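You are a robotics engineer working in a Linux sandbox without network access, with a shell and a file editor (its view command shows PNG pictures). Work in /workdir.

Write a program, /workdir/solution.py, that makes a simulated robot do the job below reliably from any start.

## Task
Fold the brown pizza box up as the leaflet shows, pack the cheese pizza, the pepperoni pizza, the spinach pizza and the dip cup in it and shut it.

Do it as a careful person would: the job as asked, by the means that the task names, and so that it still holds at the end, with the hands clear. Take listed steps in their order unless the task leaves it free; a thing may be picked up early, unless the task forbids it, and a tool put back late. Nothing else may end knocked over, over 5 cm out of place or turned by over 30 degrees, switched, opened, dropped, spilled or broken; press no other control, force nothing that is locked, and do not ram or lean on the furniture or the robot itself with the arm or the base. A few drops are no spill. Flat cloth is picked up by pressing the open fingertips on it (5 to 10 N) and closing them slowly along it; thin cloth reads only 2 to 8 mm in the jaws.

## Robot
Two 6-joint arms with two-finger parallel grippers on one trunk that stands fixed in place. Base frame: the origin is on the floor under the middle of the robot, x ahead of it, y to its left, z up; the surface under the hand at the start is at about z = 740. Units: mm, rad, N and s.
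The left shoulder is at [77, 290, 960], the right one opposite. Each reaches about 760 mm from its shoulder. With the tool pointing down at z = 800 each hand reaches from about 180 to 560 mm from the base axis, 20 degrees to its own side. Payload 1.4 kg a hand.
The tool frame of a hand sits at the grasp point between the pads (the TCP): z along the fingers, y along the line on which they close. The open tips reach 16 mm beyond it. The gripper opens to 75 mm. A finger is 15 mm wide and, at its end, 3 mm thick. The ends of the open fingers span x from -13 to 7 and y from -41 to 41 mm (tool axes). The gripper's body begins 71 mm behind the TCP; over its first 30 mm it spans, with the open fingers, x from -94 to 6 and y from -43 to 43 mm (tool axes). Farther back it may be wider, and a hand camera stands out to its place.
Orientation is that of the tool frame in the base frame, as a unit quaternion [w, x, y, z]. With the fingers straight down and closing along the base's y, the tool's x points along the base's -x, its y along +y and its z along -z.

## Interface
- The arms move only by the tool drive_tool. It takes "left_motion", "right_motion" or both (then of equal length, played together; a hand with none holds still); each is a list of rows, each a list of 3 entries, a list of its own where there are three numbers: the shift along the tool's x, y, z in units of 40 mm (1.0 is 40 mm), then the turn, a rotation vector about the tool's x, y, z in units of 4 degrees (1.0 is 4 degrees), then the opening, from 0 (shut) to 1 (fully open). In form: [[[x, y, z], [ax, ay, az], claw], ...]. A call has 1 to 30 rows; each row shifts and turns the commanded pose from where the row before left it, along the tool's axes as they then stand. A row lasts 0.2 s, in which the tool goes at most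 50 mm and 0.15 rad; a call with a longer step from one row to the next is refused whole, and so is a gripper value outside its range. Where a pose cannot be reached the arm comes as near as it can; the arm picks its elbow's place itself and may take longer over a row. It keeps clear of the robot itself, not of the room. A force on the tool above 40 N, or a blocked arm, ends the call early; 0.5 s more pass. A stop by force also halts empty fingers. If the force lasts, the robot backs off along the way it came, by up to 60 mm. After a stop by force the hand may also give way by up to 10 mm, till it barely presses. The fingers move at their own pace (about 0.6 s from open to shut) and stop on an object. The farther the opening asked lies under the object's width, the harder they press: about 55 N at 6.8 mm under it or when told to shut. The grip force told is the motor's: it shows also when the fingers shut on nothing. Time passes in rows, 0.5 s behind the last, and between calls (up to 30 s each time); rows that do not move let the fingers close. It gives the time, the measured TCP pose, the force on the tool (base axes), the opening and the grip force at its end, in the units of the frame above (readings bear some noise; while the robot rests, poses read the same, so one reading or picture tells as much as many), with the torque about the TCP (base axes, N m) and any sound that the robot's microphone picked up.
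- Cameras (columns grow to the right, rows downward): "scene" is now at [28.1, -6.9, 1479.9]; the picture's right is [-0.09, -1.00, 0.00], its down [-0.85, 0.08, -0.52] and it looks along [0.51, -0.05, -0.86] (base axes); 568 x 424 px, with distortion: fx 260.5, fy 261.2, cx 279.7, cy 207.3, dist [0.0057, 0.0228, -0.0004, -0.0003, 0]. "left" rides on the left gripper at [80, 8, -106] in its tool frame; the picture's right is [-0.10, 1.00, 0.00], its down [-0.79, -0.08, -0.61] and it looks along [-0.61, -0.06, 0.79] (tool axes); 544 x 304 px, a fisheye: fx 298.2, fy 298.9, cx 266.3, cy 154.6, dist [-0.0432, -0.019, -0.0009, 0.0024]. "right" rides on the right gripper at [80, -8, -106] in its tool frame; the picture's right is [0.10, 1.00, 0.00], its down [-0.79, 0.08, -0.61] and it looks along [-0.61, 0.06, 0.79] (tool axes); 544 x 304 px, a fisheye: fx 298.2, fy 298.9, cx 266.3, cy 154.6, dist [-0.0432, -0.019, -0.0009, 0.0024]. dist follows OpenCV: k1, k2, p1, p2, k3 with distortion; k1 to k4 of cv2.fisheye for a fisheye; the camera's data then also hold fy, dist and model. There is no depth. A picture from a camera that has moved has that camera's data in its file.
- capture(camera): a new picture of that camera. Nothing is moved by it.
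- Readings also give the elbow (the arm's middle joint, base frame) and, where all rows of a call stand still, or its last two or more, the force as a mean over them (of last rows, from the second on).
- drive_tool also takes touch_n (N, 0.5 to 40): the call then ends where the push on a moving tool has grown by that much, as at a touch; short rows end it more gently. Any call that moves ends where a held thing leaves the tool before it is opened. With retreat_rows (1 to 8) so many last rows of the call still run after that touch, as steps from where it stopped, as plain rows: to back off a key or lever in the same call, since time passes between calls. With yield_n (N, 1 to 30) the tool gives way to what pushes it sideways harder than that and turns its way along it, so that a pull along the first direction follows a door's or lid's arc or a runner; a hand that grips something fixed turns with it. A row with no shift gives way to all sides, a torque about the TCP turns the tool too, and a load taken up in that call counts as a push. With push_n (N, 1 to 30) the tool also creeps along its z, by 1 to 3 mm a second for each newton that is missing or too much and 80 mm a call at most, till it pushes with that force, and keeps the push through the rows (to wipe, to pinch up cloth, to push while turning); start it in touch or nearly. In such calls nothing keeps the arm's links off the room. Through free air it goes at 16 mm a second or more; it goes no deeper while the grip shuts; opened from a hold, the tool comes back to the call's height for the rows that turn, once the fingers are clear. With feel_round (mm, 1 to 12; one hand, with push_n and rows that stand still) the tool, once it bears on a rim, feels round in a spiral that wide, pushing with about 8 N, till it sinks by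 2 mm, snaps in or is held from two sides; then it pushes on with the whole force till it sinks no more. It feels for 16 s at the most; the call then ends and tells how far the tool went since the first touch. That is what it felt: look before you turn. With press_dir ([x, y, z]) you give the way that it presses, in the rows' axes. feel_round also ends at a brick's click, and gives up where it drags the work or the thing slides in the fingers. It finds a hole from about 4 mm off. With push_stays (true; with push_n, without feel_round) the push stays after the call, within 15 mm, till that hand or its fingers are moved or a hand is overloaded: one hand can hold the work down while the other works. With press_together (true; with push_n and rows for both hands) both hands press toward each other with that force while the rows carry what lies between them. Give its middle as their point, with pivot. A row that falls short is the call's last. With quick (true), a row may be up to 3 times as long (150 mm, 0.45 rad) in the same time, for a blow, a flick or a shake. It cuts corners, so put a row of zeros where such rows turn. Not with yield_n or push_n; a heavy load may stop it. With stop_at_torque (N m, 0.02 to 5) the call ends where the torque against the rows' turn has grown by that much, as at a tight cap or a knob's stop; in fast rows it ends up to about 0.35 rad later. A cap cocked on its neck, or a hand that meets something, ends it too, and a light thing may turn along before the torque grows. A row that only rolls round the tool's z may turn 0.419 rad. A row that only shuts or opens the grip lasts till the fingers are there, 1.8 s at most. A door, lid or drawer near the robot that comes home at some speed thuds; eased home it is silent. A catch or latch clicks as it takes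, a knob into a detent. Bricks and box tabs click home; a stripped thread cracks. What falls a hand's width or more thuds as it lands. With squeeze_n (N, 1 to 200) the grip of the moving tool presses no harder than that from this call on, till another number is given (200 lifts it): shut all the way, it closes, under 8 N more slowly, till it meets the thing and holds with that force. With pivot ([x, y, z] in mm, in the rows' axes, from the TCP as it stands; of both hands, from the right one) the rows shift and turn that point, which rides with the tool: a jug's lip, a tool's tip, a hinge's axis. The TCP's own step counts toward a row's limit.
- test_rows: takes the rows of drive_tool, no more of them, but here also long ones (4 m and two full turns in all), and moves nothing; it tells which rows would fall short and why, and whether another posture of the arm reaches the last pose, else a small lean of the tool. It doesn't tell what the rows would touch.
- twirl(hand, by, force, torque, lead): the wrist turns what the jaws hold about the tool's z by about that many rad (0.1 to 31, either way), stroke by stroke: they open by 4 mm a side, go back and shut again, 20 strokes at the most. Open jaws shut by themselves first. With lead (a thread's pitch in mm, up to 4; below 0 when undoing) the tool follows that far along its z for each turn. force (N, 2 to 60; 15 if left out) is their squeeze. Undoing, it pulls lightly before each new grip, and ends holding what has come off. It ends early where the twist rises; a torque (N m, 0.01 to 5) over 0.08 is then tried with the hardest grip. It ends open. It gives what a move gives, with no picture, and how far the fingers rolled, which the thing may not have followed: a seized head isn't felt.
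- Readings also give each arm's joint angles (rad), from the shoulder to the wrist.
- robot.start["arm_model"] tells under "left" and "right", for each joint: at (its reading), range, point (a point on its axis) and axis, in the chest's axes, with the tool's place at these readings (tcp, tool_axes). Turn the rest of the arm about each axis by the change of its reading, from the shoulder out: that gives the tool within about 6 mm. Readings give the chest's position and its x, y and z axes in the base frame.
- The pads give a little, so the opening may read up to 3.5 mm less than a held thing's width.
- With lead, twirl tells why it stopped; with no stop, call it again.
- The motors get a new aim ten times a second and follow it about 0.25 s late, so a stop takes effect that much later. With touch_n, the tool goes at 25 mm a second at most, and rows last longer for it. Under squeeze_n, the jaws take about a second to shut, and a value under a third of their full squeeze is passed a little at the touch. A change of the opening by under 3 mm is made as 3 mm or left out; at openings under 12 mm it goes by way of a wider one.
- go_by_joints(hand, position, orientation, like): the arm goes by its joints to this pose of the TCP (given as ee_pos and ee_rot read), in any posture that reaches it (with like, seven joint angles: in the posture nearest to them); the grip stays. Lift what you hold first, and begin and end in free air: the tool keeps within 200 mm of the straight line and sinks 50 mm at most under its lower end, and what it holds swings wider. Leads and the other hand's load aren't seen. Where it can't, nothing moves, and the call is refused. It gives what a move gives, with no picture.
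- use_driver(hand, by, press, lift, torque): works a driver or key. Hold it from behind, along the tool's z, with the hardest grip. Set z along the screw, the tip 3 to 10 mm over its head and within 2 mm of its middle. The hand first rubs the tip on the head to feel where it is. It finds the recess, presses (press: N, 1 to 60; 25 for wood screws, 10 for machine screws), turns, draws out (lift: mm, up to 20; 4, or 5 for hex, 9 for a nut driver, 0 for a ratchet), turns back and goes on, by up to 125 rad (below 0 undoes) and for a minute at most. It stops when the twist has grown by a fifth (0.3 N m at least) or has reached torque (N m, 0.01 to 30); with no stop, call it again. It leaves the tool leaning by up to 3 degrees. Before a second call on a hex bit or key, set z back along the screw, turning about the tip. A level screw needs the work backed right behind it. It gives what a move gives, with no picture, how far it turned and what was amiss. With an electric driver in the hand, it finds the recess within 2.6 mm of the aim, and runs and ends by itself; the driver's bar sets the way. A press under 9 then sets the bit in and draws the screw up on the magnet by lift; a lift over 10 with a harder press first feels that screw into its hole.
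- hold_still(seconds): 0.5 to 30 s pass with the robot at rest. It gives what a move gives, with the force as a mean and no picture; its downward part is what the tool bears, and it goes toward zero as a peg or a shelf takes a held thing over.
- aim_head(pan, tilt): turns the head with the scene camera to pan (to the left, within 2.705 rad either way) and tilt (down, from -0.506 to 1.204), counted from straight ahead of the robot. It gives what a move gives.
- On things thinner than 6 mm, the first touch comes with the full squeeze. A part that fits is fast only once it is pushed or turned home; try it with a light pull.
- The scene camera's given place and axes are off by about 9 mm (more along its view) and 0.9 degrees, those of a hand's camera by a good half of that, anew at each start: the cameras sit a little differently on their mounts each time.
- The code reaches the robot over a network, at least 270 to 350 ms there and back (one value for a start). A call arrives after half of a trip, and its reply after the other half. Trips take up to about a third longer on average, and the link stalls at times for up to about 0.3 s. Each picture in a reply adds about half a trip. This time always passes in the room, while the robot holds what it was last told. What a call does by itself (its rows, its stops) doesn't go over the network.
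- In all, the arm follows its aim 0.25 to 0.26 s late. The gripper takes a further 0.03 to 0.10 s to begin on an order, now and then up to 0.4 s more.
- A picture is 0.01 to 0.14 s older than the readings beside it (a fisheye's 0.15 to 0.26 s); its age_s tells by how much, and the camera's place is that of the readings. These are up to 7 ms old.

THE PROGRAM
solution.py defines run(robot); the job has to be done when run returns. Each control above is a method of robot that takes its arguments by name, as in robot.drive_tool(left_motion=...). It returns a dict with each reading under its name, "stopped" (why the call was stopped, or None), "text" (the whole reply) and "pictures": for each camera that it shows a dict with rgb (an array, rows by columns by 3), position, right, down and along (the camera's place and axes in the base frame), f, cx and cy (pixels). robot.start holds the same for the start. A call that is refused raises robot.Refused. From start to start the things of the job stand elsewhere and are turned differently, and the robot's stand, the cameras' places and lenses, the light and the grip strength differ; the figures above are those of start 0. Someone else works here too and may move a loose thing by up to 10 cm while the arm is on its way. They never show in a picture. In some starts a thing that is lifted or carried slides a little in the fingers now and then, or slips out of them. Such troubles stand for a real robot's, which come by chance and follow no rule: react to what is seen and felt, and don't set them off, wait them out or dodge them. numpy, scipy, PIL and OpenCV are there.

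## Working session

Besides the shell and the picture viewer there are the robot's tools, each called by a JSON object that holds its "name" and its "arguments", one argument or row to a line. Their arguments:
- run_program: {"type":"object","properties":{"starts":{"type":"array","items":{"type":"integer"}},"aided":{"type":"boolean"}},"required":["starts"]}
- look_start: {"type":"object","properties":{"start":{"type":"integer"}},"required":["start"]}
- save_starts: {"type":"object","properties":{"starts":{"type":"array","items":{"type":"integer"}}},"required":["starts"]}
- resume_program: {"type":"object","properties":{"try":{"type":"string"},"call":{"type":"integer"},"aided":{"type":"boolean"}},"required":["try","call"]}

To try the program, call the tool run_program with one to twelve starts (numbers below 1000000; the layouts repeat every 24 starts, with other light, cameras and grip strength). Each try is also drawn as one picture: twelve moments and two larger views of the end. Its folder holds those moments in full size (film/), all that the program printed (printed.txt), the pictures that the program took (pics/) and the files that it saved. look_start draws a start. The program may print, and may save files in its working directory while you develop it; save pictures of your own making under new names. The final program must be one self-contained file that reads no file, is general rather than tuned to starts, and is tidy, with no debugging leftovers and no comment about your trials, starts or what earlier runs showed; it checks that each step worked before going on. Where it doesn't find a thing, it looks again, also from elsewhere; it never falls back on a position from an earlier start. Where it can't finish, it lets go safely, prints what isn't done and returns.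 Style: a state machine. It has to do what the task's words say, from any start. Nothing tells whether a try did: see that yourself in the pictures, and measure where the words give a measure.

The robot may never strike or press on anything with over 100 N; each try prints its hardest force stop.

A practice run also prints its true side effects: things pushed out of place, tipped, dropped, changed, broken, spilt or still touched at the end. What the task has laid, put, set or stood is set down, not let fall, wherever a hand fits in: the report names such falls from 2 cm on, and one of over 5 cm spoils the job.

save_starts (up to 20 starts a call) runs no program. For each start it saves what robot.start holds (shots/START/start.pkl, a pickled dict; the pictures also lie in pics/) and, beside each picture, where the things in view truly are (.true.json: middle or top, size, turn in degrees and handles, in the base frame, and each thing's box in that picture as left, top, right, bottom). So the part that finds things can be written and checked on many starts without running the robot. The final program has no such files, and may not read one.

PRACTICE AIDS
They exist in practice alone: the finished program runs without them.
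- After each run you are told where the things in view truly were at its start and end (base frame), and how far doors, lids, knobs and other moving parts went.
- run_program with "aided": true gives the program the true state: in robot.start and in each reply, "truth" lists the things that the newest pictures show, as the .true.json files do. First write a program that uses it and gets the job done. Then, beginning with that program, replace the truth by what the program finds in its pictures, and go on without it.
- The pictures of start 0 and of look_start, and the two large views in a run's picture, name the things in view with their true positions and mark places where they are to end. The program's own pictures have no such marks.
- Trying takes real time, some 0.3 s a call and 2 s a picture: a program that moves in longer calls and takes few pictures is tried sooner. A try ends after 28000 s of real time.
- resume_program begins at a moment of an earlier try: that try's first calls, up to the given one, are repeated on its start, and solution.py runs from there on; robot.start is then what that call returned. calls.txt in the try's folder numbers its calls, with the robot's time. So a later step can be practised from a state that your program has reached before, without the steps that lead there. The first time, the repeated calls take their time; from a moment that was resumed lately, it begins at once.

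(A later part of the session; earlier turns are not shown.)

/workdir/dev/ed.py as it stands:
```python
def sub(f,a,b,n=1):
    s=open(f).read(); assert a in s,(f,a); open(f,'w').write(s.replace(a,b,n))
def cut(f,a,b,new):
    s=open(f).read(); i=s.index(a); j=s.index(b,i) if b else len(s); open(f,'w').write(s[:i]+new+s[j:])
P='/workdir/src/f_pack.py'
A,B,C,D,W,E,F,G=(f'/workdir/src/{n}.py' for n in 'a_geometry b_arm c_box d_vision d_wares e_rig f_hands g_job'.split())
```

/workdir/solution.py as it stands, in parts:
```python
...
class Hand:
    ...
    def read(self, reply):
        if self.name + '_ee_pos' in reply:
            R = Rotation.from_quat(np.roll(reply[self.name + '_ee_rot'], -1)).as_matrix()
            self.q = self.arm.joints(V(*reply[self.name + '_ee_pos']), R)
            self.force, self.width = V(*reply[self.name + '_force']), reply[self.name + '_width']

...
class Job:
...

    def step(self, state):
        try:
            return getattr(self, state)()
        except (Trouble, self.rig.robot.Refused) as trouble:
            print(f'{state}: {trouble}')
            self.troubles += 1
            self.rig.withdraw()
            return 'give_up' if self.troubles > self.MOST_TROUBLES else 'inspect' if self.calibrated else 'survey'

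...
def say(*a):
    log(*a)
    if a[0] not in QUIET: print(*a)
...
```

{"name": "resume_program", "arguments": {
  "try": "091_start1220",
  "call": 650,
  "aided": true
}}

```text
start 1220: the program ran to its end; ended at 2239 s after 113 calls; force stops 0; side effects: none; picture: runs/092_start1220/film.png
truly, at the start (base frame, mm): brown pizza box middle [391.0, 47.0, 741.0], turned -150.0 degrees; cheese pizza middle [578.0, 297.0, 760.0], turned -74.0 degrees; brown pizza box inside top [392.0, 46.0, 743.0], turned -150.0 degrees; pepperoni pizza middle [604.0, -421.0, 760.0], turned 154.0 degrees; spinach pizza middle [674.0, 325.0, 760.0], turned 6.0 degrees; dip cup middle [513.0, -462.0, 762.0], turned 114.0 degrees; serving board middle [558.0, -442.0, 746.0], turned 114.0 degrees; brown pizza box inner wall middle [305.0, 200.0, 741.0], turned to 0.0 degrees (shut 90.0, open 0.0); brown pizza box left front ear middle [431.0, 211.0, 741.0], turned to -0.0 degrees (shut 90.0, open 0.0); brown pizza box wall top middle [318.0, 176.0, 741.0], turned to -0.0 degrees (shut 90.0, open 0.0); brown pizza box right lid wing middle [418.0, -213.0, 741.0], turned to 0.0 degrees (shut 90.0, open 0.0); serving board middle [626.0, 311.0, 746.0], turned -74.0 degrees; brown pizza box front wall middle [332.0, 152.0, 741.0], turned to -0.0 degrees (shut 90.0, open 0.0); brown pizza box lid flap middle [563.0, -255.0, 741.0], turned to 0.0 degrees (shut 90.0, open 0.0)
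truly, at the end (base frame, mm): brown pizza box middle [399.0, 87.0, 741.0], turned -179.0 degrees; cheese pizza middle [358.0, 116.0, 751.0], turned 145.0 degrees; brown pizza box inside top [399.0, 85.0, 743.0], turned -179.0 degrees; pepperoni pizza middle [436.0, 42.0, 751.0], turned 137.0 degrees; spinach pizza middle [442.0, 125.0, 751.0], turned 126.0 degrees; dip cup middle [356.0, 41.0, 753.0], turned -177.0 degrees; serving board middle [558.0, -442.0, 746.0], turned 114.0 degrees; brown pizza box lid flap middle [403.0, -188.0, 902.0], turned to 64.8 degrees (shut 90.0, open 0.0); brown pizza box wall top middle [397.0, 181.0, 790.0], turned to 88.9 degrees (shut 90.0, open 0.0); brown pizza box front wall middle [397.0, 184.0, 766.0], turned to 89.4 degrees (shut 90.0, open 0.0); brown pizza box inner wall middle [397.0, 177.0, 766.0], turned to 90.3 degrees (shut 90.0, open 0.0)
truly, parts that move: brown pizza box inner wall turns from 90 (shut) to 0 (open) degrees: 0 at the start, 0 to 110.6 on the way, 90.3 at the end; brown pizza box left front ear turns from 90 (shut) to 0 (open) degrees: -0 at the start, -68.9 to 148.6 on the way, 89.6 at the end; brown pizza box wall top turns from 90 (shut) to 0 (open) degrees: -0 at the start, -0 to 98.3 on the way, 88.9 at the end; brown pizza box right lid wing turns from 90 (shut) to 0 (open) degrees: 0 at the start, 0 to 164.8 on the way, 98.9 at the end; brown pizza box front wall turns from 90 (shut) to 0 (open) degrees: -0 at the start, -1.3 to 90.6 on the way, 89.4 at the end; brown pizza box lid flap turns from 90 (shut) to 0 (open) degrees: 0 at the start, 0 to 110.4 on the way, 64.8 at the end; brown pizza box left back ear turns from 90 (shut) to 0 (open) degrees: 0 at the start, -68.9 to 150.7 on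 the way, 89.2 at the end; brown pizza box left side turns from 90 (shut) to 0 (open) degrees: 0 at the start, 0 to 157.8 on the way, 89.1 at the end
[651 clear_board] [667 pack] [692 pack] [713 put_board_back] [727 lid] got 37/38 1/0
[763 shut]
```

```bash
cd /workdir; ls runs | tail -3; sed -n 1,60p runs/092_start1220/detail.txt | cut -c1-165; grep -n "say(\|peek(\|truly(\|measured(\|\.share" src/*.py | wc -l
```

```text
091_start1222
091_start1223
092_start1220
#651 == clear_board t=0
#654 land l aim [ 189.4 -228.5   17. ] off [-0.   0.6  4.4] f [0. 0. 0.] load [ 1.5 -0.3 -6.1] F [-0.3  0.6  2.8] w 0.1 
#655 land l aim [ 189.4 -228.5   11. ] off [-0.1  0.5  3.5] f [0. 0. 0.] load [ 1.2 -0.2 -4.9] F [-1.  -0.6  2.8] w 0.1 
#656 land l aim [ 189.4 -228.5    9.3] off [-0.4  0.7  3.9] f [0. 0. 0.] load [ 1.3 -0.3 -5.4] F [0.1 0.1 1.6] w 0.1 
#657 land l aim [ 189.4 -228.5    7.6] off [-0.3  0.1  3.4] f [0. 0. 0.] load [ 0.8 -0.1 -4.4] F [-0.3 -0.1  2.4] w 0.1 
#658 land l aim [ 189.4 -228.5    5.9] off [-0.4  0.3  3.3] f [0. 0. 0.] load [ 0.7 -0.2 -4.3] F [-1.7  0.2  2.4] w 0.1 
#659 land l aim [ 189.4 -228.5    4.2] off [-0.6  0.1  3.8] f [0. 0. 0.] load [ 0.8 -0.1 -4.9] F [0.3 0.4 2.2] w 0.1 
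#660 land l aim [ 189.4 -228.5    2.5] off [-0.5  0.5  4.7] f [0. 0. 0.] load [ 1.1 -0.3 -6.3] F [0.4 0.3 5.7] w 0.1 
#661 land l aim [ 189.4 -228.5    0.8] off [-0.6  0.   6. ] f [0. 0. 0.] load [ 1.5 -0.2 -7.9] F [2.1 0.2 7.4] w 0.1 
#662 press l aim [ 189.5 -228.4    7.4] off [-1.4  0.7 -0.3] f [ 0.  0. -8.] load [-0.6 -0.2 -7.4] F [2.9 0.7 9.1] w 0.1 
#663 slide l aim [ 179.6 -262.     7.4] off [ 0.5  4.8 -0.1] f [-1.1 -3.8 -8. ] load [-1.5 -5.3 -7.5] F [6.4 3.2 9.2] w 0.0 
#664 slide l aim [ 180.1 -257.2    7.3] off [0.3 2.9 0.1] f [ 0.  0. -8.] load [ 0.2 -0.9 -8.1] F [-7.5  0.5  5.8] w 0.0 
#665 let_up l aim [ 180.1 -257.2   37.3] off [ 0.2  1.3 -4.4] f [0. 0. 0.] load [-1.3 -0.2  6. ] F [-0.1 -0.2 -3.5] w 0.1 
#667 whereabouts [0. 4.] 0.0 0.0
#667 fit scene 0.99 [394.8  81.6   0.3] err [-4.2 -6.4 -0.7]
#667 place [395.  84. 740.] 0 3 226.0 612.0 {'spin': [595.0, 228.0, 752.0], 'dip ': [497.0, -462.0, 752.0], 'chee': [353.0, 118.0, 743.0], 'pepp': [436.0, 41.0, 743.
#667 == pack t=1965
#669 look_from l aim [ 108.9 -168.6  174.1] off [-2.5  0.4 -3.1] f [0. 0. 0.] load [-0.6  0.7  3.2] F [3.9 2.5 0.9] w 74.8 
#670 transfer spinach pizza 4.3 left 30 [ 41. -37.  14.] [-0.7  0.5 -0.5] [-0.6 -0.7 -0.5]
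#672 look_from l aim [ 161.9 -194.6   75.9] off [-1.9 -0.5  0.3] f [0. 0. 0.] load [ 0.9  0.4 -0.9] F [-2.6 -0.7  0.4] w 74.8 
#673 disc spinach pizza 0.85 -3.8
#673 seen spinach pizza [603.3 249.5 740. ] moved 13.240897857818272 [613.  243.  739.5]
#675 look_from l aim [ 197.4 -175.6   43. ] off [-0.6  1.3  2.1] f [0. 0. 0.] load [ 1.7  0.  -2.7] F [-2.4 -1.2  1.1] w 74.8 
#676 drift 0.97840863 (np.int64(10), np.int64(8))
#677 take l aim [ 199.4 -172.1   34.7] off [-2.2  1.   0.9] f [0. 0. 0.] load [ 1.5  0.  -1.8] F [-8.1 -0.6  2.1] w 74.8 
#678 settle l aim [ 209.5 -164.7   13. ] off [-3.4  1.1  1.3] f [0. 0. 0.] load [ 1.2 -0.  -2.7] F [-7.5 -0.7  1.4] w 74.8 
#679 settle l aim [ 211.5 -165.4    7.7] off [-2.8  0.9  0.7] f [0. 0. 0.] load [ 0.9 -0.  -1.8] F [-8.8 -0.1  2. ] w 74.8 
#680 take l aim [ 211.5 -165.4    7.7] off [-0.2  0.6  0.8] f [0. 0. 0.] load [-0.3 -0.2 -0.9] F [ 4.9 -0.1  4.3] w 46.6 
#681 take l aim [ 211.5 -165.4    7.7] off [-0.2  0.6  0.7] f [0. 0. 0.] load [-0.5 -0.3 -0.9] F [ 4.3 -0.3  3.4] w 46.1 
#681 width 46.1
#682 take l aim [ 211.5 -165.4    7.7] off [-0.2  0.7  0.7] f [0. 0. 0.] load [-0.6 -0.3 -0.8] F [3.8 0.4 3.6] w 46.1 
#682 width 46.1
#683 transfer l aim [ 211.5 -165.4   27.7] off [-2.1  0.8 -5.3] f [0. 0. 0.] load [-3.5 -1.3  6.9] F [ 0.7 -0.2 -3.3] w 46.0 
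#686 whereabouts [0. 4.] 0.0 0.0
#687 settle l aim [ 41. -37.  18.] off [-2.   0.4  0.6] f [0. 0. 0.] load [ 0.9 -0.5 -1.1] F [-3.8 -2.2  1.6] w 46.0 
#688 settle l aim [ 42.2 -37.3  13.4] off [-2.4 -0.2  1.4] f [0. 0. 0.] load [ 1.  -0.4 -1.5] F [-4.9 -3.   4.5] w 46.1 
#689 set_down l aim [ 42.2 -37.3  13.4] off [-2.5  0.1  1.8] f [0. 0. 0.] load [ 1.4 -0.6 -2.7] F [ 0.3 -0.5 -0.7] w 64.0 
#690 set_down l aim [ 42.2 -37.3  68.4] off [-1.4  0.9 -3.1] f [0. 0. 0.] load [-1.1 -0.1  4.4] F [-0.5 -0.2 -1.5] w 64.0 
#692 whereabouts [0. 4.] 0.0 0.0
#692 fit scene 0.99 [394.8  81.7   0.3] err [-4.2 -6.3 -0.7]
#692 place [395.  84. 740.] 0 3 226.0 612.0 {'dip ': [497.0, -462.0, 752.0], 'chee': [353.0, 118.0, 743.0], 'pepp': [436.0, 41.0, 743.0], 'spin': [436.0, 119.0, 743.
#692 == pack t=2022
#692 transfer dip cup 0.0 right 0 [-41.  41.  14.] [-0.9  0.3  0. ] [-0.7 -0.8  0. ]
#694 look_from r aim [ 76.3 535.6  97. ] off [1.1 0.8 1. ] f [0. 0. 0.] load [-0.4 -0.4 -1.5] F [-8.9 -3.1 -0.6] w 75.0 
#695 disc dip cup 0.96 5.7
#695 seen dip cup [ 501.8 -466.4  752. ] moved 6.8590908747938055 [ 513. -462.  752.]
#697 look_from r aim [103.8 548.7  59. ] off [1.8 0.3 1.6] f [0. 0. 0.] load [-0.7 -0.2 -2.2] F [-8.6 -3.3  0.8] w 75.0 
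#698 drift 0.93286204 (np.int64(10), np.int64(8))
#699 take r aim [103.8 550.7  50. ] off [-0.5 -0.5  1.9] f [0. 0. 0.] load [-0.3  0.  -2.3] F [-2.2 -1.9  2. ] w 75.0 
#700 settle r aim [103.8 550.7  25. ] off [ 0.2 -0.4  2.2] f [0. 0. 0.] load [ 0.2  0.2 -3.2] F [-5.9 -2.3  1.2] w 75.0 
#701 settle r aim [103.7 550.9  18.8] off [ 0.  -0.3  1.8] f [0. 0. 0.] load [ 0.1  0.2 -2.5] F [-3.4 -1.8  0.7] w 75.0 
#702 take r aim [103.7 550.9  18.8] off [1.6 1.7 1.2] f [0. 0. 0.] load [ 0.1 -0.4 -2.1] F [-9.7 -3.6  1.4] w 43.9 
#702 width 43.9
#703 take r aim [103.7 550.9  18.8] off [1.6 1.7 1.2] f [0. 0. 0.] load [ 0.1 -0.4 -2.1] F [-8.2 -3.7  0.4] w 44.0 
#703 width 44.0
#704 transfer r aim [103.7 550.9  38.8] off [-1.8 -0.4 -2.4] f [0. 0. 0.] load [0.8 0.1 3.1] F [ 8.9  3.3 -1.6] w 44.0 
#707 whereabouts [0. 4.] 0.0 0.0
#708 settle r aim [-41.  41.  18.] off [-0.8 -0.6  1.2] f [0. 0. 0.] load [ 0.4  0.1 -1.9] F [0.1 1.2 2. ] w 44.0 
#709 settle r aim [-40.5  41.3  12.8] off [-0.9 -0.6  2.2] f [0. 0. 0.] load [ 0.3  0.3 -3. ] F [0.1 0.  2. ] w 44.0 
#710 set_down r aim [-40.5  41.3  12.8] off [-0.2  0.1  1.5] f [0. 0. 0.] load [ 0.1  0.1 -1.9] F [ 0.4 -0.4  0.9] w 55.0 
24
```

View /workdir/runs/092_start1220/film.png

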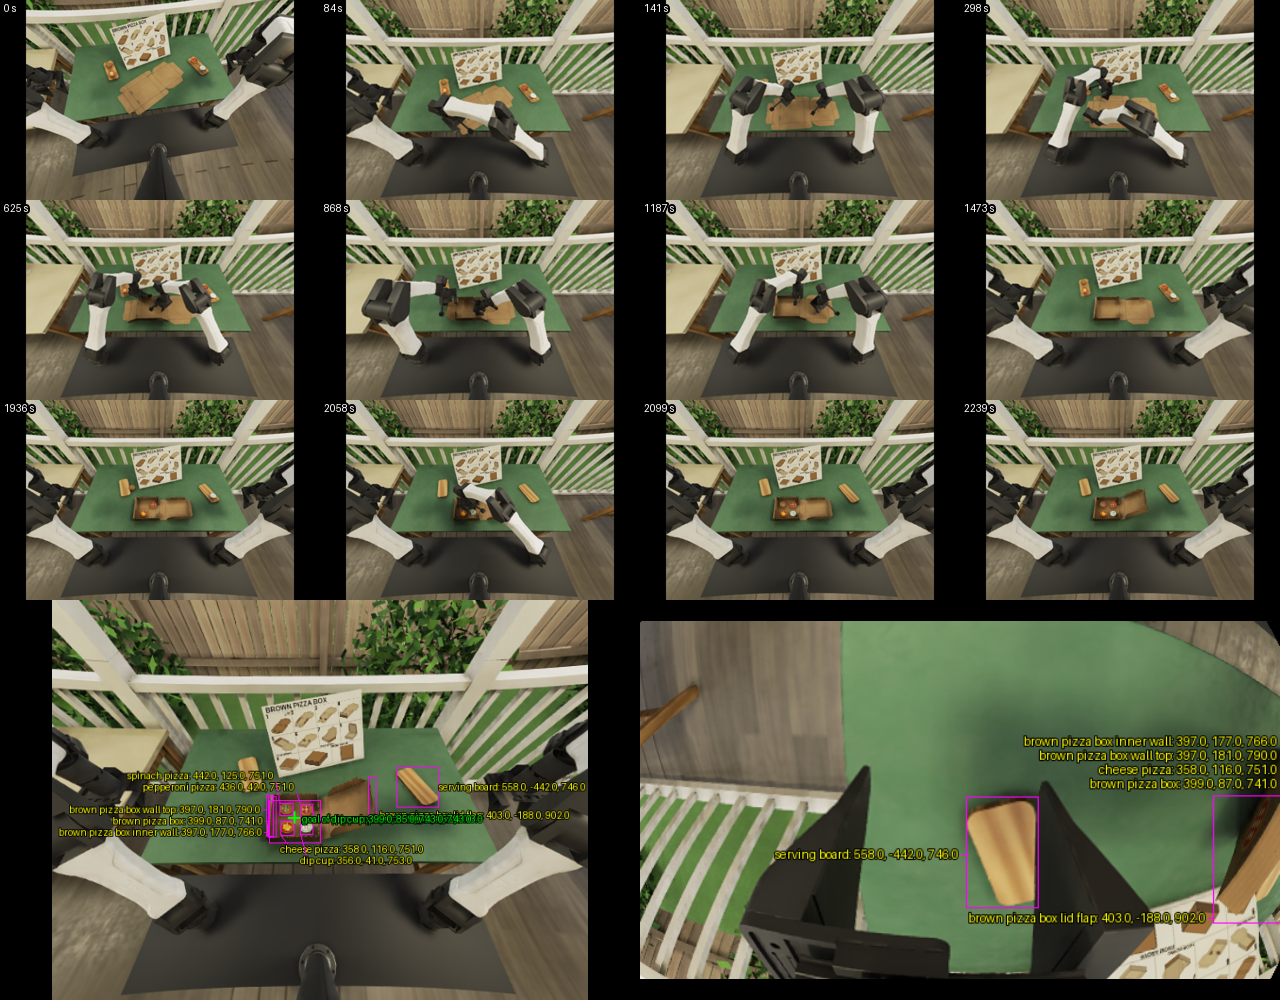

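```bash
cd /workdir; cat src/a_geometry.py src/b_arm.py; grep -n "say(\|peek(\|truly(\|measured(\|\.share" src/*.py | cut -c1-110; python3 -c "import pyflakes" 2>&1; python3 --version
```

```text
"""Folds the brown pizza box up, packs three pizzas and the dip cup in it and shuts it. Units: mm, N, degrees unless named rad."""
import itertools
import re
from collections import Counter
from dataclasses import dataclass, field, replace
from functools import cached_property

import cv2
import numpy as np
from scipy.spatial.distance import cdist
from scipy.spatial.transform import Rotation

X, Y, Z = np.eye(3)
HANDS = ('left', 'right')
TABLE = 740.
BOARD = 12.


class Trouble(Exception):
    """A step did not go as it should."""


class NoRoom(Trouble):
    """A step cannot be done where the box stands."""


def V(*values):
    return np.array(values, float)


def norm(v):
    return np.linalg.norm(v, axis=-1)


def unit(v):
    v = np.asarray(v, float)
    return v / (norm(v)[..., None] + 1e-12)


def spin(axis, rad):
    """Rotation matrices about one axis, for an angle or an array of angles."""
    x, y, z = unit(axis)
    k = V([0, -z, y], [z, 0, -x], [-y, x, 0])
    rad = np.asarray(rad, float)[..., None, None]
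    return np.eye(3) + np.sin(rad) * k + (1 - np.cos(rad)) * (k @ k)


def rot(axis, degrees):
    return spin(axis, np.radians(degrees))


def rotvec(R):
    return Rotation.from_matrix(R).as_rotvec()


def rotmat(w):
    return Rotation.from_rotvec(w).as_matrix()


def apply(R, v):
    return (R @ np.asarray(v, float)[..., None])[..., 0]


def frame(z, x):
    """Axes with z as given and x as near to the given x as can be."""
    z = unit(z)
    x = unit(x - z * np.dot(x, z))
    return np.c_[x, np.cross(z, x), z]


# ---------------------------------------------------------------- the arms' geometry

WRIST = V(-44, 0, -166)                          # where the last two joint axes meet, in tool axes
TIPS = V(2, 0, 16)                               # the end of the shut fingers
PADS = V(1, 0, 10)                               # the middle of what they hold
STIFFNESS = V(290, 400, 260, 20, 18, 8)          # of the joints, N m / rad
LOWEST = np.radians([-150, -88, 30, -88, -88, -118])
HIGHEST = np.radians([150, 118, 175, 88, 88, 118])


class Arm:
    """Closed-form kinematics of one arm. Joints: swing, shoulder, elbow, wrist pitch, wrist tilt, roll (rad); all take arrays."""
    UPPER, FORE, DROP, BEND = 264., 252.2, 74., np.radians(13.77)

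    def __init__(self, side):
        self.side = side
        self.base = V(60, 300 * side, 960)

    def links(self, q):
        """Axes of the upper arm, forearm, wrist link and tool, and the places of shoulder, elbow, wrist pitch, wrist and TCP."""
        q = np.moveaxis(np.asarray(q, float), -1, 0)
        swing = spin(Z, q[0])
        upper, fore, drop = (swing @ spin(Y, a) for a in (q[1], q[1] + q[2] - self.BEND, q[1] + q[2] + q[3]))
        tool = drop @ spin(X, q[4]) @ spin(Z, q[5])
        shoulder = self.base + 20 * swing[..., 0]
        elbow = shoulder + self.UPPER * upper[..., 2]
        pitch = elbow + self.FORE * fore[..., 2]
        wrist = pitch + self.DROP * drop[..., 2]
        return (upper, fore, drop, tool), (shoulder, elbow, pitch, wrist, wrist - tool @ WRIST)

    def pose(self, q):
        axes, places = self.links(q)
        return places[4], axes[3]

    def joints(self, p, R):
        """Joint angles for a pose of the TCP; NaN where it is too far."""
        w = p + R @ WRIST - self.base
        swing = np.arctan2(w[..., 1], w[..., 0])
        M = spin(Z, -swing) @ R
        pitch = np.arctan2(M[..., 0, 2], M[..., 2, 2]) % (2 * np.pi)
        out, up = np.hypot(w[..., 0], w[..., 1]) - 20 - self.DROP * np.sin(pitch), w[..., 2] - self.DROP * np.cos(pitch)
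        c = (out ** 2 + up ** 2 - self.UPPER ** 2 - self.FORE ** 2) / (2 * self.UPPER * self.FORE)
        bend = np.arccos(np.where(abs(c) <= 1, c, np.nan))
        shoulder = np.arctan2(out, up) - np.arctan2(self.FORE * np.sin(bend), self.UPPER + self.FORE * np.cos(bend))
        elbow = bend + self.BEND
        return np.stack([swing, shoulder, elbow, pitch - shoulder - elbow, -np.arcsin(np.clip(M[..., 1, 2], -1, 1)),
                         np.arctan2(M[..., 1, 0], M[..., 1, 1])], -1)

    def jacobian(self, q, point):
        """How a point of the tool moves (mm) and how the tool turns (rad) for each rad of each joint."""
        (upper, _, drop, tool), (shoulder, elbow, pitch, wrist, _) = self.links(q)
        axes = np.array([Z, upper[:, 1], upper[:, 1], upper[:, 1], drop[:, 0], tool[:, 2]])
        return np.r_[np.cross(axes, point - np.array([self.base, shoulder, elbow, pitch, wrist, wrist])).T, axes.T]

    def balls(self, q, grip, table):
        """Centres and radii of the balls in a table like GUARD."""
        (_, fore, drop, tool), (_, _, pitch, wrist, tcp) = self.links(q)
        link = np.tile(table[:, 0].astype(int), 2)
        half = table[:, 1:4] + np.multiply.outer(grip, table[:, 5])[..., None] * Y
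        axes, origins = np.stack([tool, drop, fore], -3), np.stack([tcp, wrist, pitch], -2)
        return origins[..., link, :] + apply(axes[..., link, :, :], np.concatenate([half, half * [1, -1, 1]], -2)), np.tile(table[:, 4], 2)


# Pairs of balls, left and right of a link (0 tool, 1 wrist link, 2 forearm): link, x, y, z, radius, more y with open fingers.
# GUARD is what the robot keeps clear of itself, HULL what must not touch the room; HULL leaves out the fingers' ENDS.
GUARD = V([0, -16, 3, 5, 6, 37], [0, -9, 21, -21, 4, 37], [0, 1, 28, -61, 4, 37], [0, -87, 22, -58, 11, 36], [0, -94, 19, -83, 6, 5],
          [0, -20, 41, -96, 4, 0], [0, -46, 0, -156, 31, 2], [0, 89, 0, -131, 8, 0], [0, 86, 7, -108, 5, 0], [0, 28, 10, -117, 2, 0],
          [1, -74, 7, 7, 25, 0], [1, -12, 5, -34, 35, 0], [1, 16, 18, -4, 12, 0], [1, -71, 4, -21, 28, 0],
          [2, 1, 6, 4, 43, 0], [2, 21, 17, -4, 26, 0], [2, 12, 6, -46, 23, 0], [2, -18, 0, -41, 40, 0], [2, -28, 0, -104, 34, 0],
          [2, -33, 7, -150, 33, 0], [2, -47, 36, -210, 53, 0], [2, -3, 30, -252, 49, 0])
HULL = V([0, -20, 4, -12, 3, 37], [0, -27, 5, -22, 5, 37], [0, -36, 6, -32, 5, 37], [0, -45, 8, -42, 5, 37], [0, -56, 9, -49, 6, 37],
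         [0, -67, 10, -55, 6, 35], [0, -78, 11, -61, 6, 32], [0, -88, 12, -66, 7, 28], [0, 0, 4, -12, 6, 37], [0, -1, 7, -24, 6, 37],
         [0, 0, 12, -37, 6, 37], [0, 0, 18, -50, 7, 37], [0, -2, 26, -65, 8, 20], [0, -16, 9, -30, 6, 37], [0, -22, 15, -48, 7, 37],
         [0, -40, 18, -60, 7, 37], [0, -85, 35, -82, 10, 0], [0, -64, 35, -82, 10, 0], [0, -44, 35, -82, 10, 0], [0, -23, 35, -82, 10, 0],
         [0, -3, 35, -82, 10, 0], [0, -85, 12, -82, 10, 0], [0, -3, 12, -82, 10, 0], [0, -44, 10, -120, 28, 0], [0, 80, 12, -108, 24, 0],
         [0, 40, 10, -108, 14, 0], *GUARD[10:19])
ENDS = V([0, 0, 2, 11, 6, 37], [0, -10, 2, 4, 6, 37])


def joined(*parts):
    """Several sets of balls as one."""
    return np.concatenate([centres for centres, _ in parts], -2), np.concatenate([np.broadcast_to(radii, centres.shape[-2]) for centres, radii in parts])


def gap(a, b):
    """The least gap between the balls a (with any leading axes) and all of the balls b."""
    points, centres, radii = a[0].reshape(-1, 3), b[0].reshape(-1, 3), np.broadcast_to(b[1], b[0].shape[:-1]).ravel()
    least = [(cdist(part, centres) - radii).min(1, initial=999) for part in np.array_split(points, len(points) // 500 + 1)]
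    return (np.concatenate(least).reshape(a[0].shape[:-1]) - a[1]).min(-1)


def body_gap(balls):
    """The least gap to the plate that carries the arms and to their mounts."""
    (x, y, z), radii = np.moveaxis(balls[0], -1, 0), balls[1]
    plate = np.hypot(np.maximum(x - 164, 0), np.maximum(abs(z - 831) - 37, 0))
    mounts = np.hypot(np.maximum(np.hypot(x - 60, abs(y) - 300) - 69, 0), np.maximum(abs(z - 930) - 60, 0))
    return (np.minimum(plate, mounts) - radii).min(-1)


def plumb(way, tool_way=X, tip=TIPS):
    """Tool axes that put this point of the tool straight below the wrist, with that axis of the tool toward that way."""
    return frame(-Z, way) @ frame(tip - WRIST, tool_way).T


def slack(q):
    """Degrees left to the nearest joint limit; very negative out of reach."""
    return np.nan_to_num(np.degrees(np.minimum(q - LOWEST, HIGHEST - q).min(-1)), nan=-999)
src/d_wares.py:88:    say('disc', thing.name, round(share, 2), round(height, 1))
src/d_wares.py:100:    say('drift', match.max(), np.unravel_index(match.argmax(), match.shape))
src/e_rig.py:196:                say('goes on after', reply['stopped'])
src/e_rig.py:365:        view.share = share
src/f_hands.py:280:        if self.box: say('whereabouts', (box.centre - self.box.centre)[:2], box.yaw - self.
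src/f_hands.py:460:        say('team', round(best[0], 1), hand.name, (parts[0][0].point - self.box.centre) @ s
src/f_hands.py:477:            peek(hand, 'stroke')
src/f_hands.py:489:        peek(hand, 'over', 0)
src/f_pack.py:58:        say('transfer', thing.name, round(best[0], 1), best[1].name, best[4], (best[3].point 
src/f_pack.py:72:            say('seen', thing.name, foot, 'moved', norm(before - foot), truly(thing))
src/f_pack.py:87:        peek(hand, 'width')
src/f_pack.py:93:        say('width', hand.width)
src/f_pack.py:94:        peek(hand, 'width')
src/f_pack.py:98:        say('width', hand.width)
src/f_pack.py:168:            peek(guide, 'upright', 0)
src/f_pack.py:170:            say('slope', V(*lid.felt_by(pusher)))
src/f_pack.py:177:        peek(guide, 'beside', 0); say('slope', V(*lid.felt_by(pusher)))
src/f_pack.py:182:        peek(guide, 'tuck', 0); say('slope', V(*lid.felt_by(pusher)))
src/f_pack.py:188:                peek(guide, 'rub', 0); say('slope', V(*lid.felt_by(pusher)))
src/f_pack.py:190:        peek(guide, 'free', 0); say('slope', V(*lid.felt_by(pusher)))
src/g_job.py:98:        say('moved px', norm(before.project(rig.box.rim[0]) - after.project(rig.box.rim[0])).m
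src/g_job.py:118:            measured(self, free, views)
src/g_job.py:170:        say('place', self.places[0].centre, round(costs[order[0]]), round(costs[0]), rig.tabl
src/g_job.py:389:        peek(hand, 'press', 0)
Traceback (most recent call last):
  File "<string>", line 1, in <module>
    import pyflakes
ModuleNotFoundError: No module named 'pyflakes'
Python 3.13.15
```

```bash
cd /workdir; cat > /tmp/e.py <<'P'
exec(open('/workdir/dev/ed.py').read())
sub(G,"""        except (Trouble, self.rig.robot.Refused) as trouble:
            print(f'{state}: {trouble}')
""","""        except Exception as trouble:
            print(f'{state}: {trouble}')
            say('error', traceback.format_exc(-4)) if not isinstance(trouble, (Trouble, self.rig.robot.Refused)) else 0
""")
sub(G,"""    def step(self, state):
""","""    def step(self, state):
        \"\"\"Runs a state. Whatever goes wrong in it, the hands let go and the work is looked at anew.\"\"\"
""")
P
python3 /tmp/e.py
cat > dev/clean.sh <<'P'
#!/bin/bash
cd /workdir; cat src/[a-z]_*.py | grep -vE '^\s*(say\(|peek\(|measured\(|view\.share =|if self\.box: say\()' > solution.py
python3 - <<'Q'
import ast,builtins,re,collections
s=open('/workdir/solution.py').read(); t=ast.parse(s)
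stored=set(); loaded=collections.Counter(); attrs=collections.Counter(); defs=[]; sattrs=set()
for n in ast.walk(t):
    if isinstance(n,ast.Name): (stored.add(n.id) if isinstance(n.ctx,ast.Store) else loaded.update([n.id]))
    elif isinstance(n,ast.Attribute): attrs.update([n.attr]) if isinstance(n.ctx,ast.Load) else sattrs.add(n.attr)
    elif isinstance(n,(ast.FunctionDef,ast.ClassDef)): stored.add(n.name); defs.append(n)
    elif isinstance(n,ast.arg): stored.add(n.arg)
    elif isinstance(n,ast.alias): stored.add(n.asname or n.name)
    elif isinstance(n,ast.ExceptHandler) and n.name: stored.add(n.name)
print('undefined',[k for k in loaded if k not in stored and not hasattr(builtins,k)])
print('unused',[k for k in stored if not loaded[k] and not attrs[k] and f"'{k}'" not in s and k!='_'], [a for a in sattrs if not attrs[a]])
for d in defs:
    if isinstance(d,ast.FunctionDef):
        st={n.id for n in ast.walk(d) if isinstance(n,ast.Name) and isinstance(n.ctx,ast.Store)}|{a.arg for a in d.args.args}
        ld={n.id for n in ast.walk(d) if isinstance(n,ast.Name) and isinstance(n.ctx,ast.Load)}
        if st-ld-{'_','self'}: print(d.name,st-ld-{'_','self'})
L=s.split('\n'); print(len(L),'lines; >140:',sum(len(l)>140 for l in L),' >150:',sum(len(l)>150 for l in L),'max',max(map(len,L)))
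Q
P
chmod +x dev/clean.sh; dev/clean.sh; grep -n "#" solution.py | cut -c1-170
```

```text
undefined []
unused ['run'] []
2148 lines; >140: 31  >150: 11 max 174
71:# ---------------------------------------------------------------- the arms' geometry
73:WRIST = V(-44, 0, -166)                          # where the last two joint axes meet, in tool axes
74:TIPS = V(2, 0, 16)                               # the end of the shut fingers
75:PADS = V(1, 0, 10)                               # the middle of what they hold
76:STIFFNESS = V(290, 400, 260, 20, 18, 8)          # of the joints, N m / rad
134:# Pairs of balls, left and right of a link (0 tool, 1 wrist link, 2 forearm): link, x, y, z, radius, more y with open fingers.
135:# GUARD is what the robot keeps clear of itself, HULL what must not touch the room; HULL leaves out the fingers' ENDS.
180:# ---------------------------------------------------------------- the box
318:# ---------------------------------------------------------------- pictures
597:# ---------------------------------------------------------------- the things to be packed
609:    disc: float         # the disc's radius
610:    level: float        # its height over the foot
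611:    contrast: tuple     # weights of redness, blueness and brightness that set it off
613:    leeway: float       # how badly its colours may fit
696:# ---------------------------------------------------------------- the robot
864:    # Motion
1027:    # Pictures
1082:# ---------------------------------------------------------------- what the hands do
1093:    SPRING = .026    # N mm for each degree that it is bent from its rest and each mm of its length
1574:    HOLD = 9.                                           # how high over its foot a thing is held
1575:    AFAR, NEAR = V(24, 0, -68), V(0, 0, -30)            # from where it is looked at before, in tool axes
1755:# ---------------------------------------------------------------- the job
1760:LOCKED = 245            # the least sum of the front's creases with the tabs in their slots
1762:SET = .65               # the share of a bend, beyond its first 11 degrees, that stays
1768:    plan: str               # the method that plans it
1770:    least: float            # what they add up to when it is done
1771:    rest: float = 0.        # where a single crease should come to rest
1772:    most: float = 0.        # how far it may be bent for that
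1773:    before: str = 'base'    # the panel that bars this step once it is up
1811:    # Looking
1965:    # Folding
2007:    # The plan for a fold is the working hand, its strokes, the other hand's stance and press, and the seconds to hold the bend.
2074:    # Packing and shutting
```

```bash
cd /workdir; awk 'length>140 && $0 !~ /^ *say\(/ {print FILENAME":"FNR": "$0}' src/*.py
```

```text
src/b_arm.py:84:     return np.concatenate([centres for centres, _ in parts], -2), np.concatenate([np.broadcast_to(radii, centres.shape[-2]) for centres, radii in parts])
src/c_box.py:27:                 ('wing', 'lid', (87, 0), (1, 0), [(87, 150), (97, 152), (108, 161), (119, 177), (127.7, 198), (127.7, 304.5), (87, 321.3)])):
src/d_wares.py:33:           Thing('dip cup', 46, 20, 23.9, 20, (0, .7, .4), ((.26, .26, .52, .01), (.3, .23, .46, .04), (.41, .11, .12, .08), (.45, -.06, -.14, .12)), 28))
src/d_wares.py:57:         likely = (misfit == cv2.erode(misfit, around)) & (misfit < np.minimum(best + 6, wood)) & (misfit < thing.leeway * lenience) & ~paper & view.shows(grid, 8)
src/d_wares.py:68:         fall = (tint[:, :-4] - tint[:, 4:]) * (abs(radii[2:-2] - radius) < reach) * (tint[:, :-4] > V(*thing.contrast) @ thing.colours[2][:3])
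src/d_wares.py:87:     share, top, height = max((disc_near(view, thing, top + aside) for aside in (0, *6 * CIRCLE[::8], *13 * CIRCLE[::4])), key=lambda disc: disc[0])
src/e_rig.py:185:                 rows[hand] += [[(R[k].T @ (p[k + 1] - p[k]) / 40).round(9).tolist(), (np.degrees(rotvec(R[k].T @ R[k + 1])) / 4).round(9).tolist(),
src/e_rig.py:189:             reply = self.note(self.robot.drive_tool(**{hand.name + '_motion': part[first:first + 30] for hand, part in rows.items()}, **options))
src/e_rig.py:290:         drop = (drop + cdist(p[:, :2], p[:, :2]) * 1.5 + abs(np.arange(len(p))[:, None] - np.arange(len(p))) * .3 + p[:, 2:] - p[:, 2]).min(1)
src/e_rig.py:317:             self.note(self.robot.go_by_joints(hand=hand.name, position=p.tolist(), orientation=np.roll(Rotation.from_matrix(R).as_quat(), 1).tolist()))
src/f_hands.py:57:             up = [aim(angle, 1.5, pry) for angle in range(5, 36, 5)] + [aim(30, 1.5, 12), aim(25, 1.5, 4), aim(22, 1.5, 0, 15 * self.out, 0)]
src/f_hands.py:68:                 [aim(angle, 12, 0, bears=max(2 - k, 0) / 3) for k, angle in enumerate(back)] + [aim(back[-1], 12, 0, 5 * self.out + 25 * Z, 0)]]
src/f_hands.py:127:         way = [(a, np.interp(a, (wall, 45, 90), (curl, max(curl, 36), 66))) for a in np.arange(90, wall + 2, -5)[::-1]] + [(90, c) for c in range(72, 103, 6)]
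src/f_hands.py:130:         return [*strokes, [aim(wall, curl, 12, 0, 9 * self.out, 0)], [aim(wall, curl, 12, 3)], arc[:5], arc[5:-6], arc[-6:], back + [back[-1].shifted(8 * self.out + 25 * Z)]]
src/f_hands.py:139:             R = rot(np.cross(Z, self.out), -np.interp(curl, (105, 145), (0, 17))) @ rot(self.out, lean) @ plumb(np.cross(self.out, Z) * sign)
src/f_hands.py:279:         score, box = plan.search([guess.moved(*guess.centre[:2], guess.yaw + turn) for guess in guesses for turn in range(-48, 49, 3)], span)
src/f_hands.py:352:                 told = np.linalg.slogdet(shifts @ shifts.T + np.eye(len(names)))[1] / len(names) + np.log((clear & ~moving[index]).sum() + 10)
src/f_hands.py:408:             self.follow({hand: [hand.aim.shifted((lag + 4 * unit(lag)) * (lag @ hand.aim.force > 0))] for hand, lag in lags.items()}, speed=6, still=2)
src/f_hands.py:419:         costs += np.maximum((points - start.point)[:, 1] * worker.arm.side - 40, 0) / 30 + np.maximum(self.table_edge + 45 - points[:, 0], 0) / 8
src/f_hands.py:441:         return np.inf if room < -1 else max(20 - slack(q).min(), 0) / 8 + max(3 - loaded, 0) / 2 + max(6 - room, 0) / 4 + max(22 - over, 0) / 10
src/f_pack.py:13:                 taken = any(other is not thing and self.box.holds(foot) and norm((top - foot)[:2]) < 38 for other, foot in self.feet.items())
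src/f_pack.py:21:         spots = [(hand, V(x, y * hand.arm.side, TABLE)) for x, y in ((420, 90), (480, 330), (380, 470), (620, 420), (500, 620), (580, 200)) for hand in self.hands]
src/f_pack.py:42:         costs = np.where((gaps > 1) & (slack(q) > 2), np.maximum(16 - gaps, 0) / 3 + np.maximum(15 - slack(q), 0) / 6 + (turns / 70) ** 2, np.inf)
src/g_job.py:128:             if fold.creases[0] not in free and rig.box.folds(LID) < 20 and rig.box.folds(fold.creases) > 60 and view.shows_undone(rig.box, *fold.creases):
src/g_job.py:159:         gaps = [sample(room, plan.cells(placed(outline, goals[0] + (goals - goals[0]) * share))[..., ::-1]).min(1) for share in (.33, .67, 1)]
src/g_job.py:161:         costs = abs(x - least) + abs(y + 84 * box.lid_side) / 2 + 5 * abs(yaw) + 4 * np.maximum(45 - gaps[-1], 0) + 20 * np.maximum(10 - np.min(gaps, 0), 0)
src/g_job.py:274:         return *rig.team(options, spots, boxes), 27, 12, lambda tip: creases[0].angle_of(tip) > max(angle - 3, 140) and name.endswith('wing')
src/g_job.py:279:         self.rig.expect([name.replace('side', part) for part in ('side', 'front ear', 'back ear')], (45, 0, 0), (86, -10, -10), (91, -28, -28))
src/g_job.py:280:         return self.plan_panel([(140 * sign, y) for y in range(-60, 61, 30)], [(x * sign, y) for x in range(-35, 26, 15) for y in range(-80, 81, 20)])
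src/g_job.py:285:         return self.plan_panel([(127.7 * sign, y) for y in range(215, 291, 25)], [(x * sign, y) for x in range(-35, 26, 15) for y in range(170, 311, 20)])
src/g_job.py:321:         options = [(abs(lean) / 12, hand, Lid(rig.box).lift(sign, lean)) for hand in rig.hands for lean in (0, -14, 14, -26, 26) for sign in (1, -1)]
```

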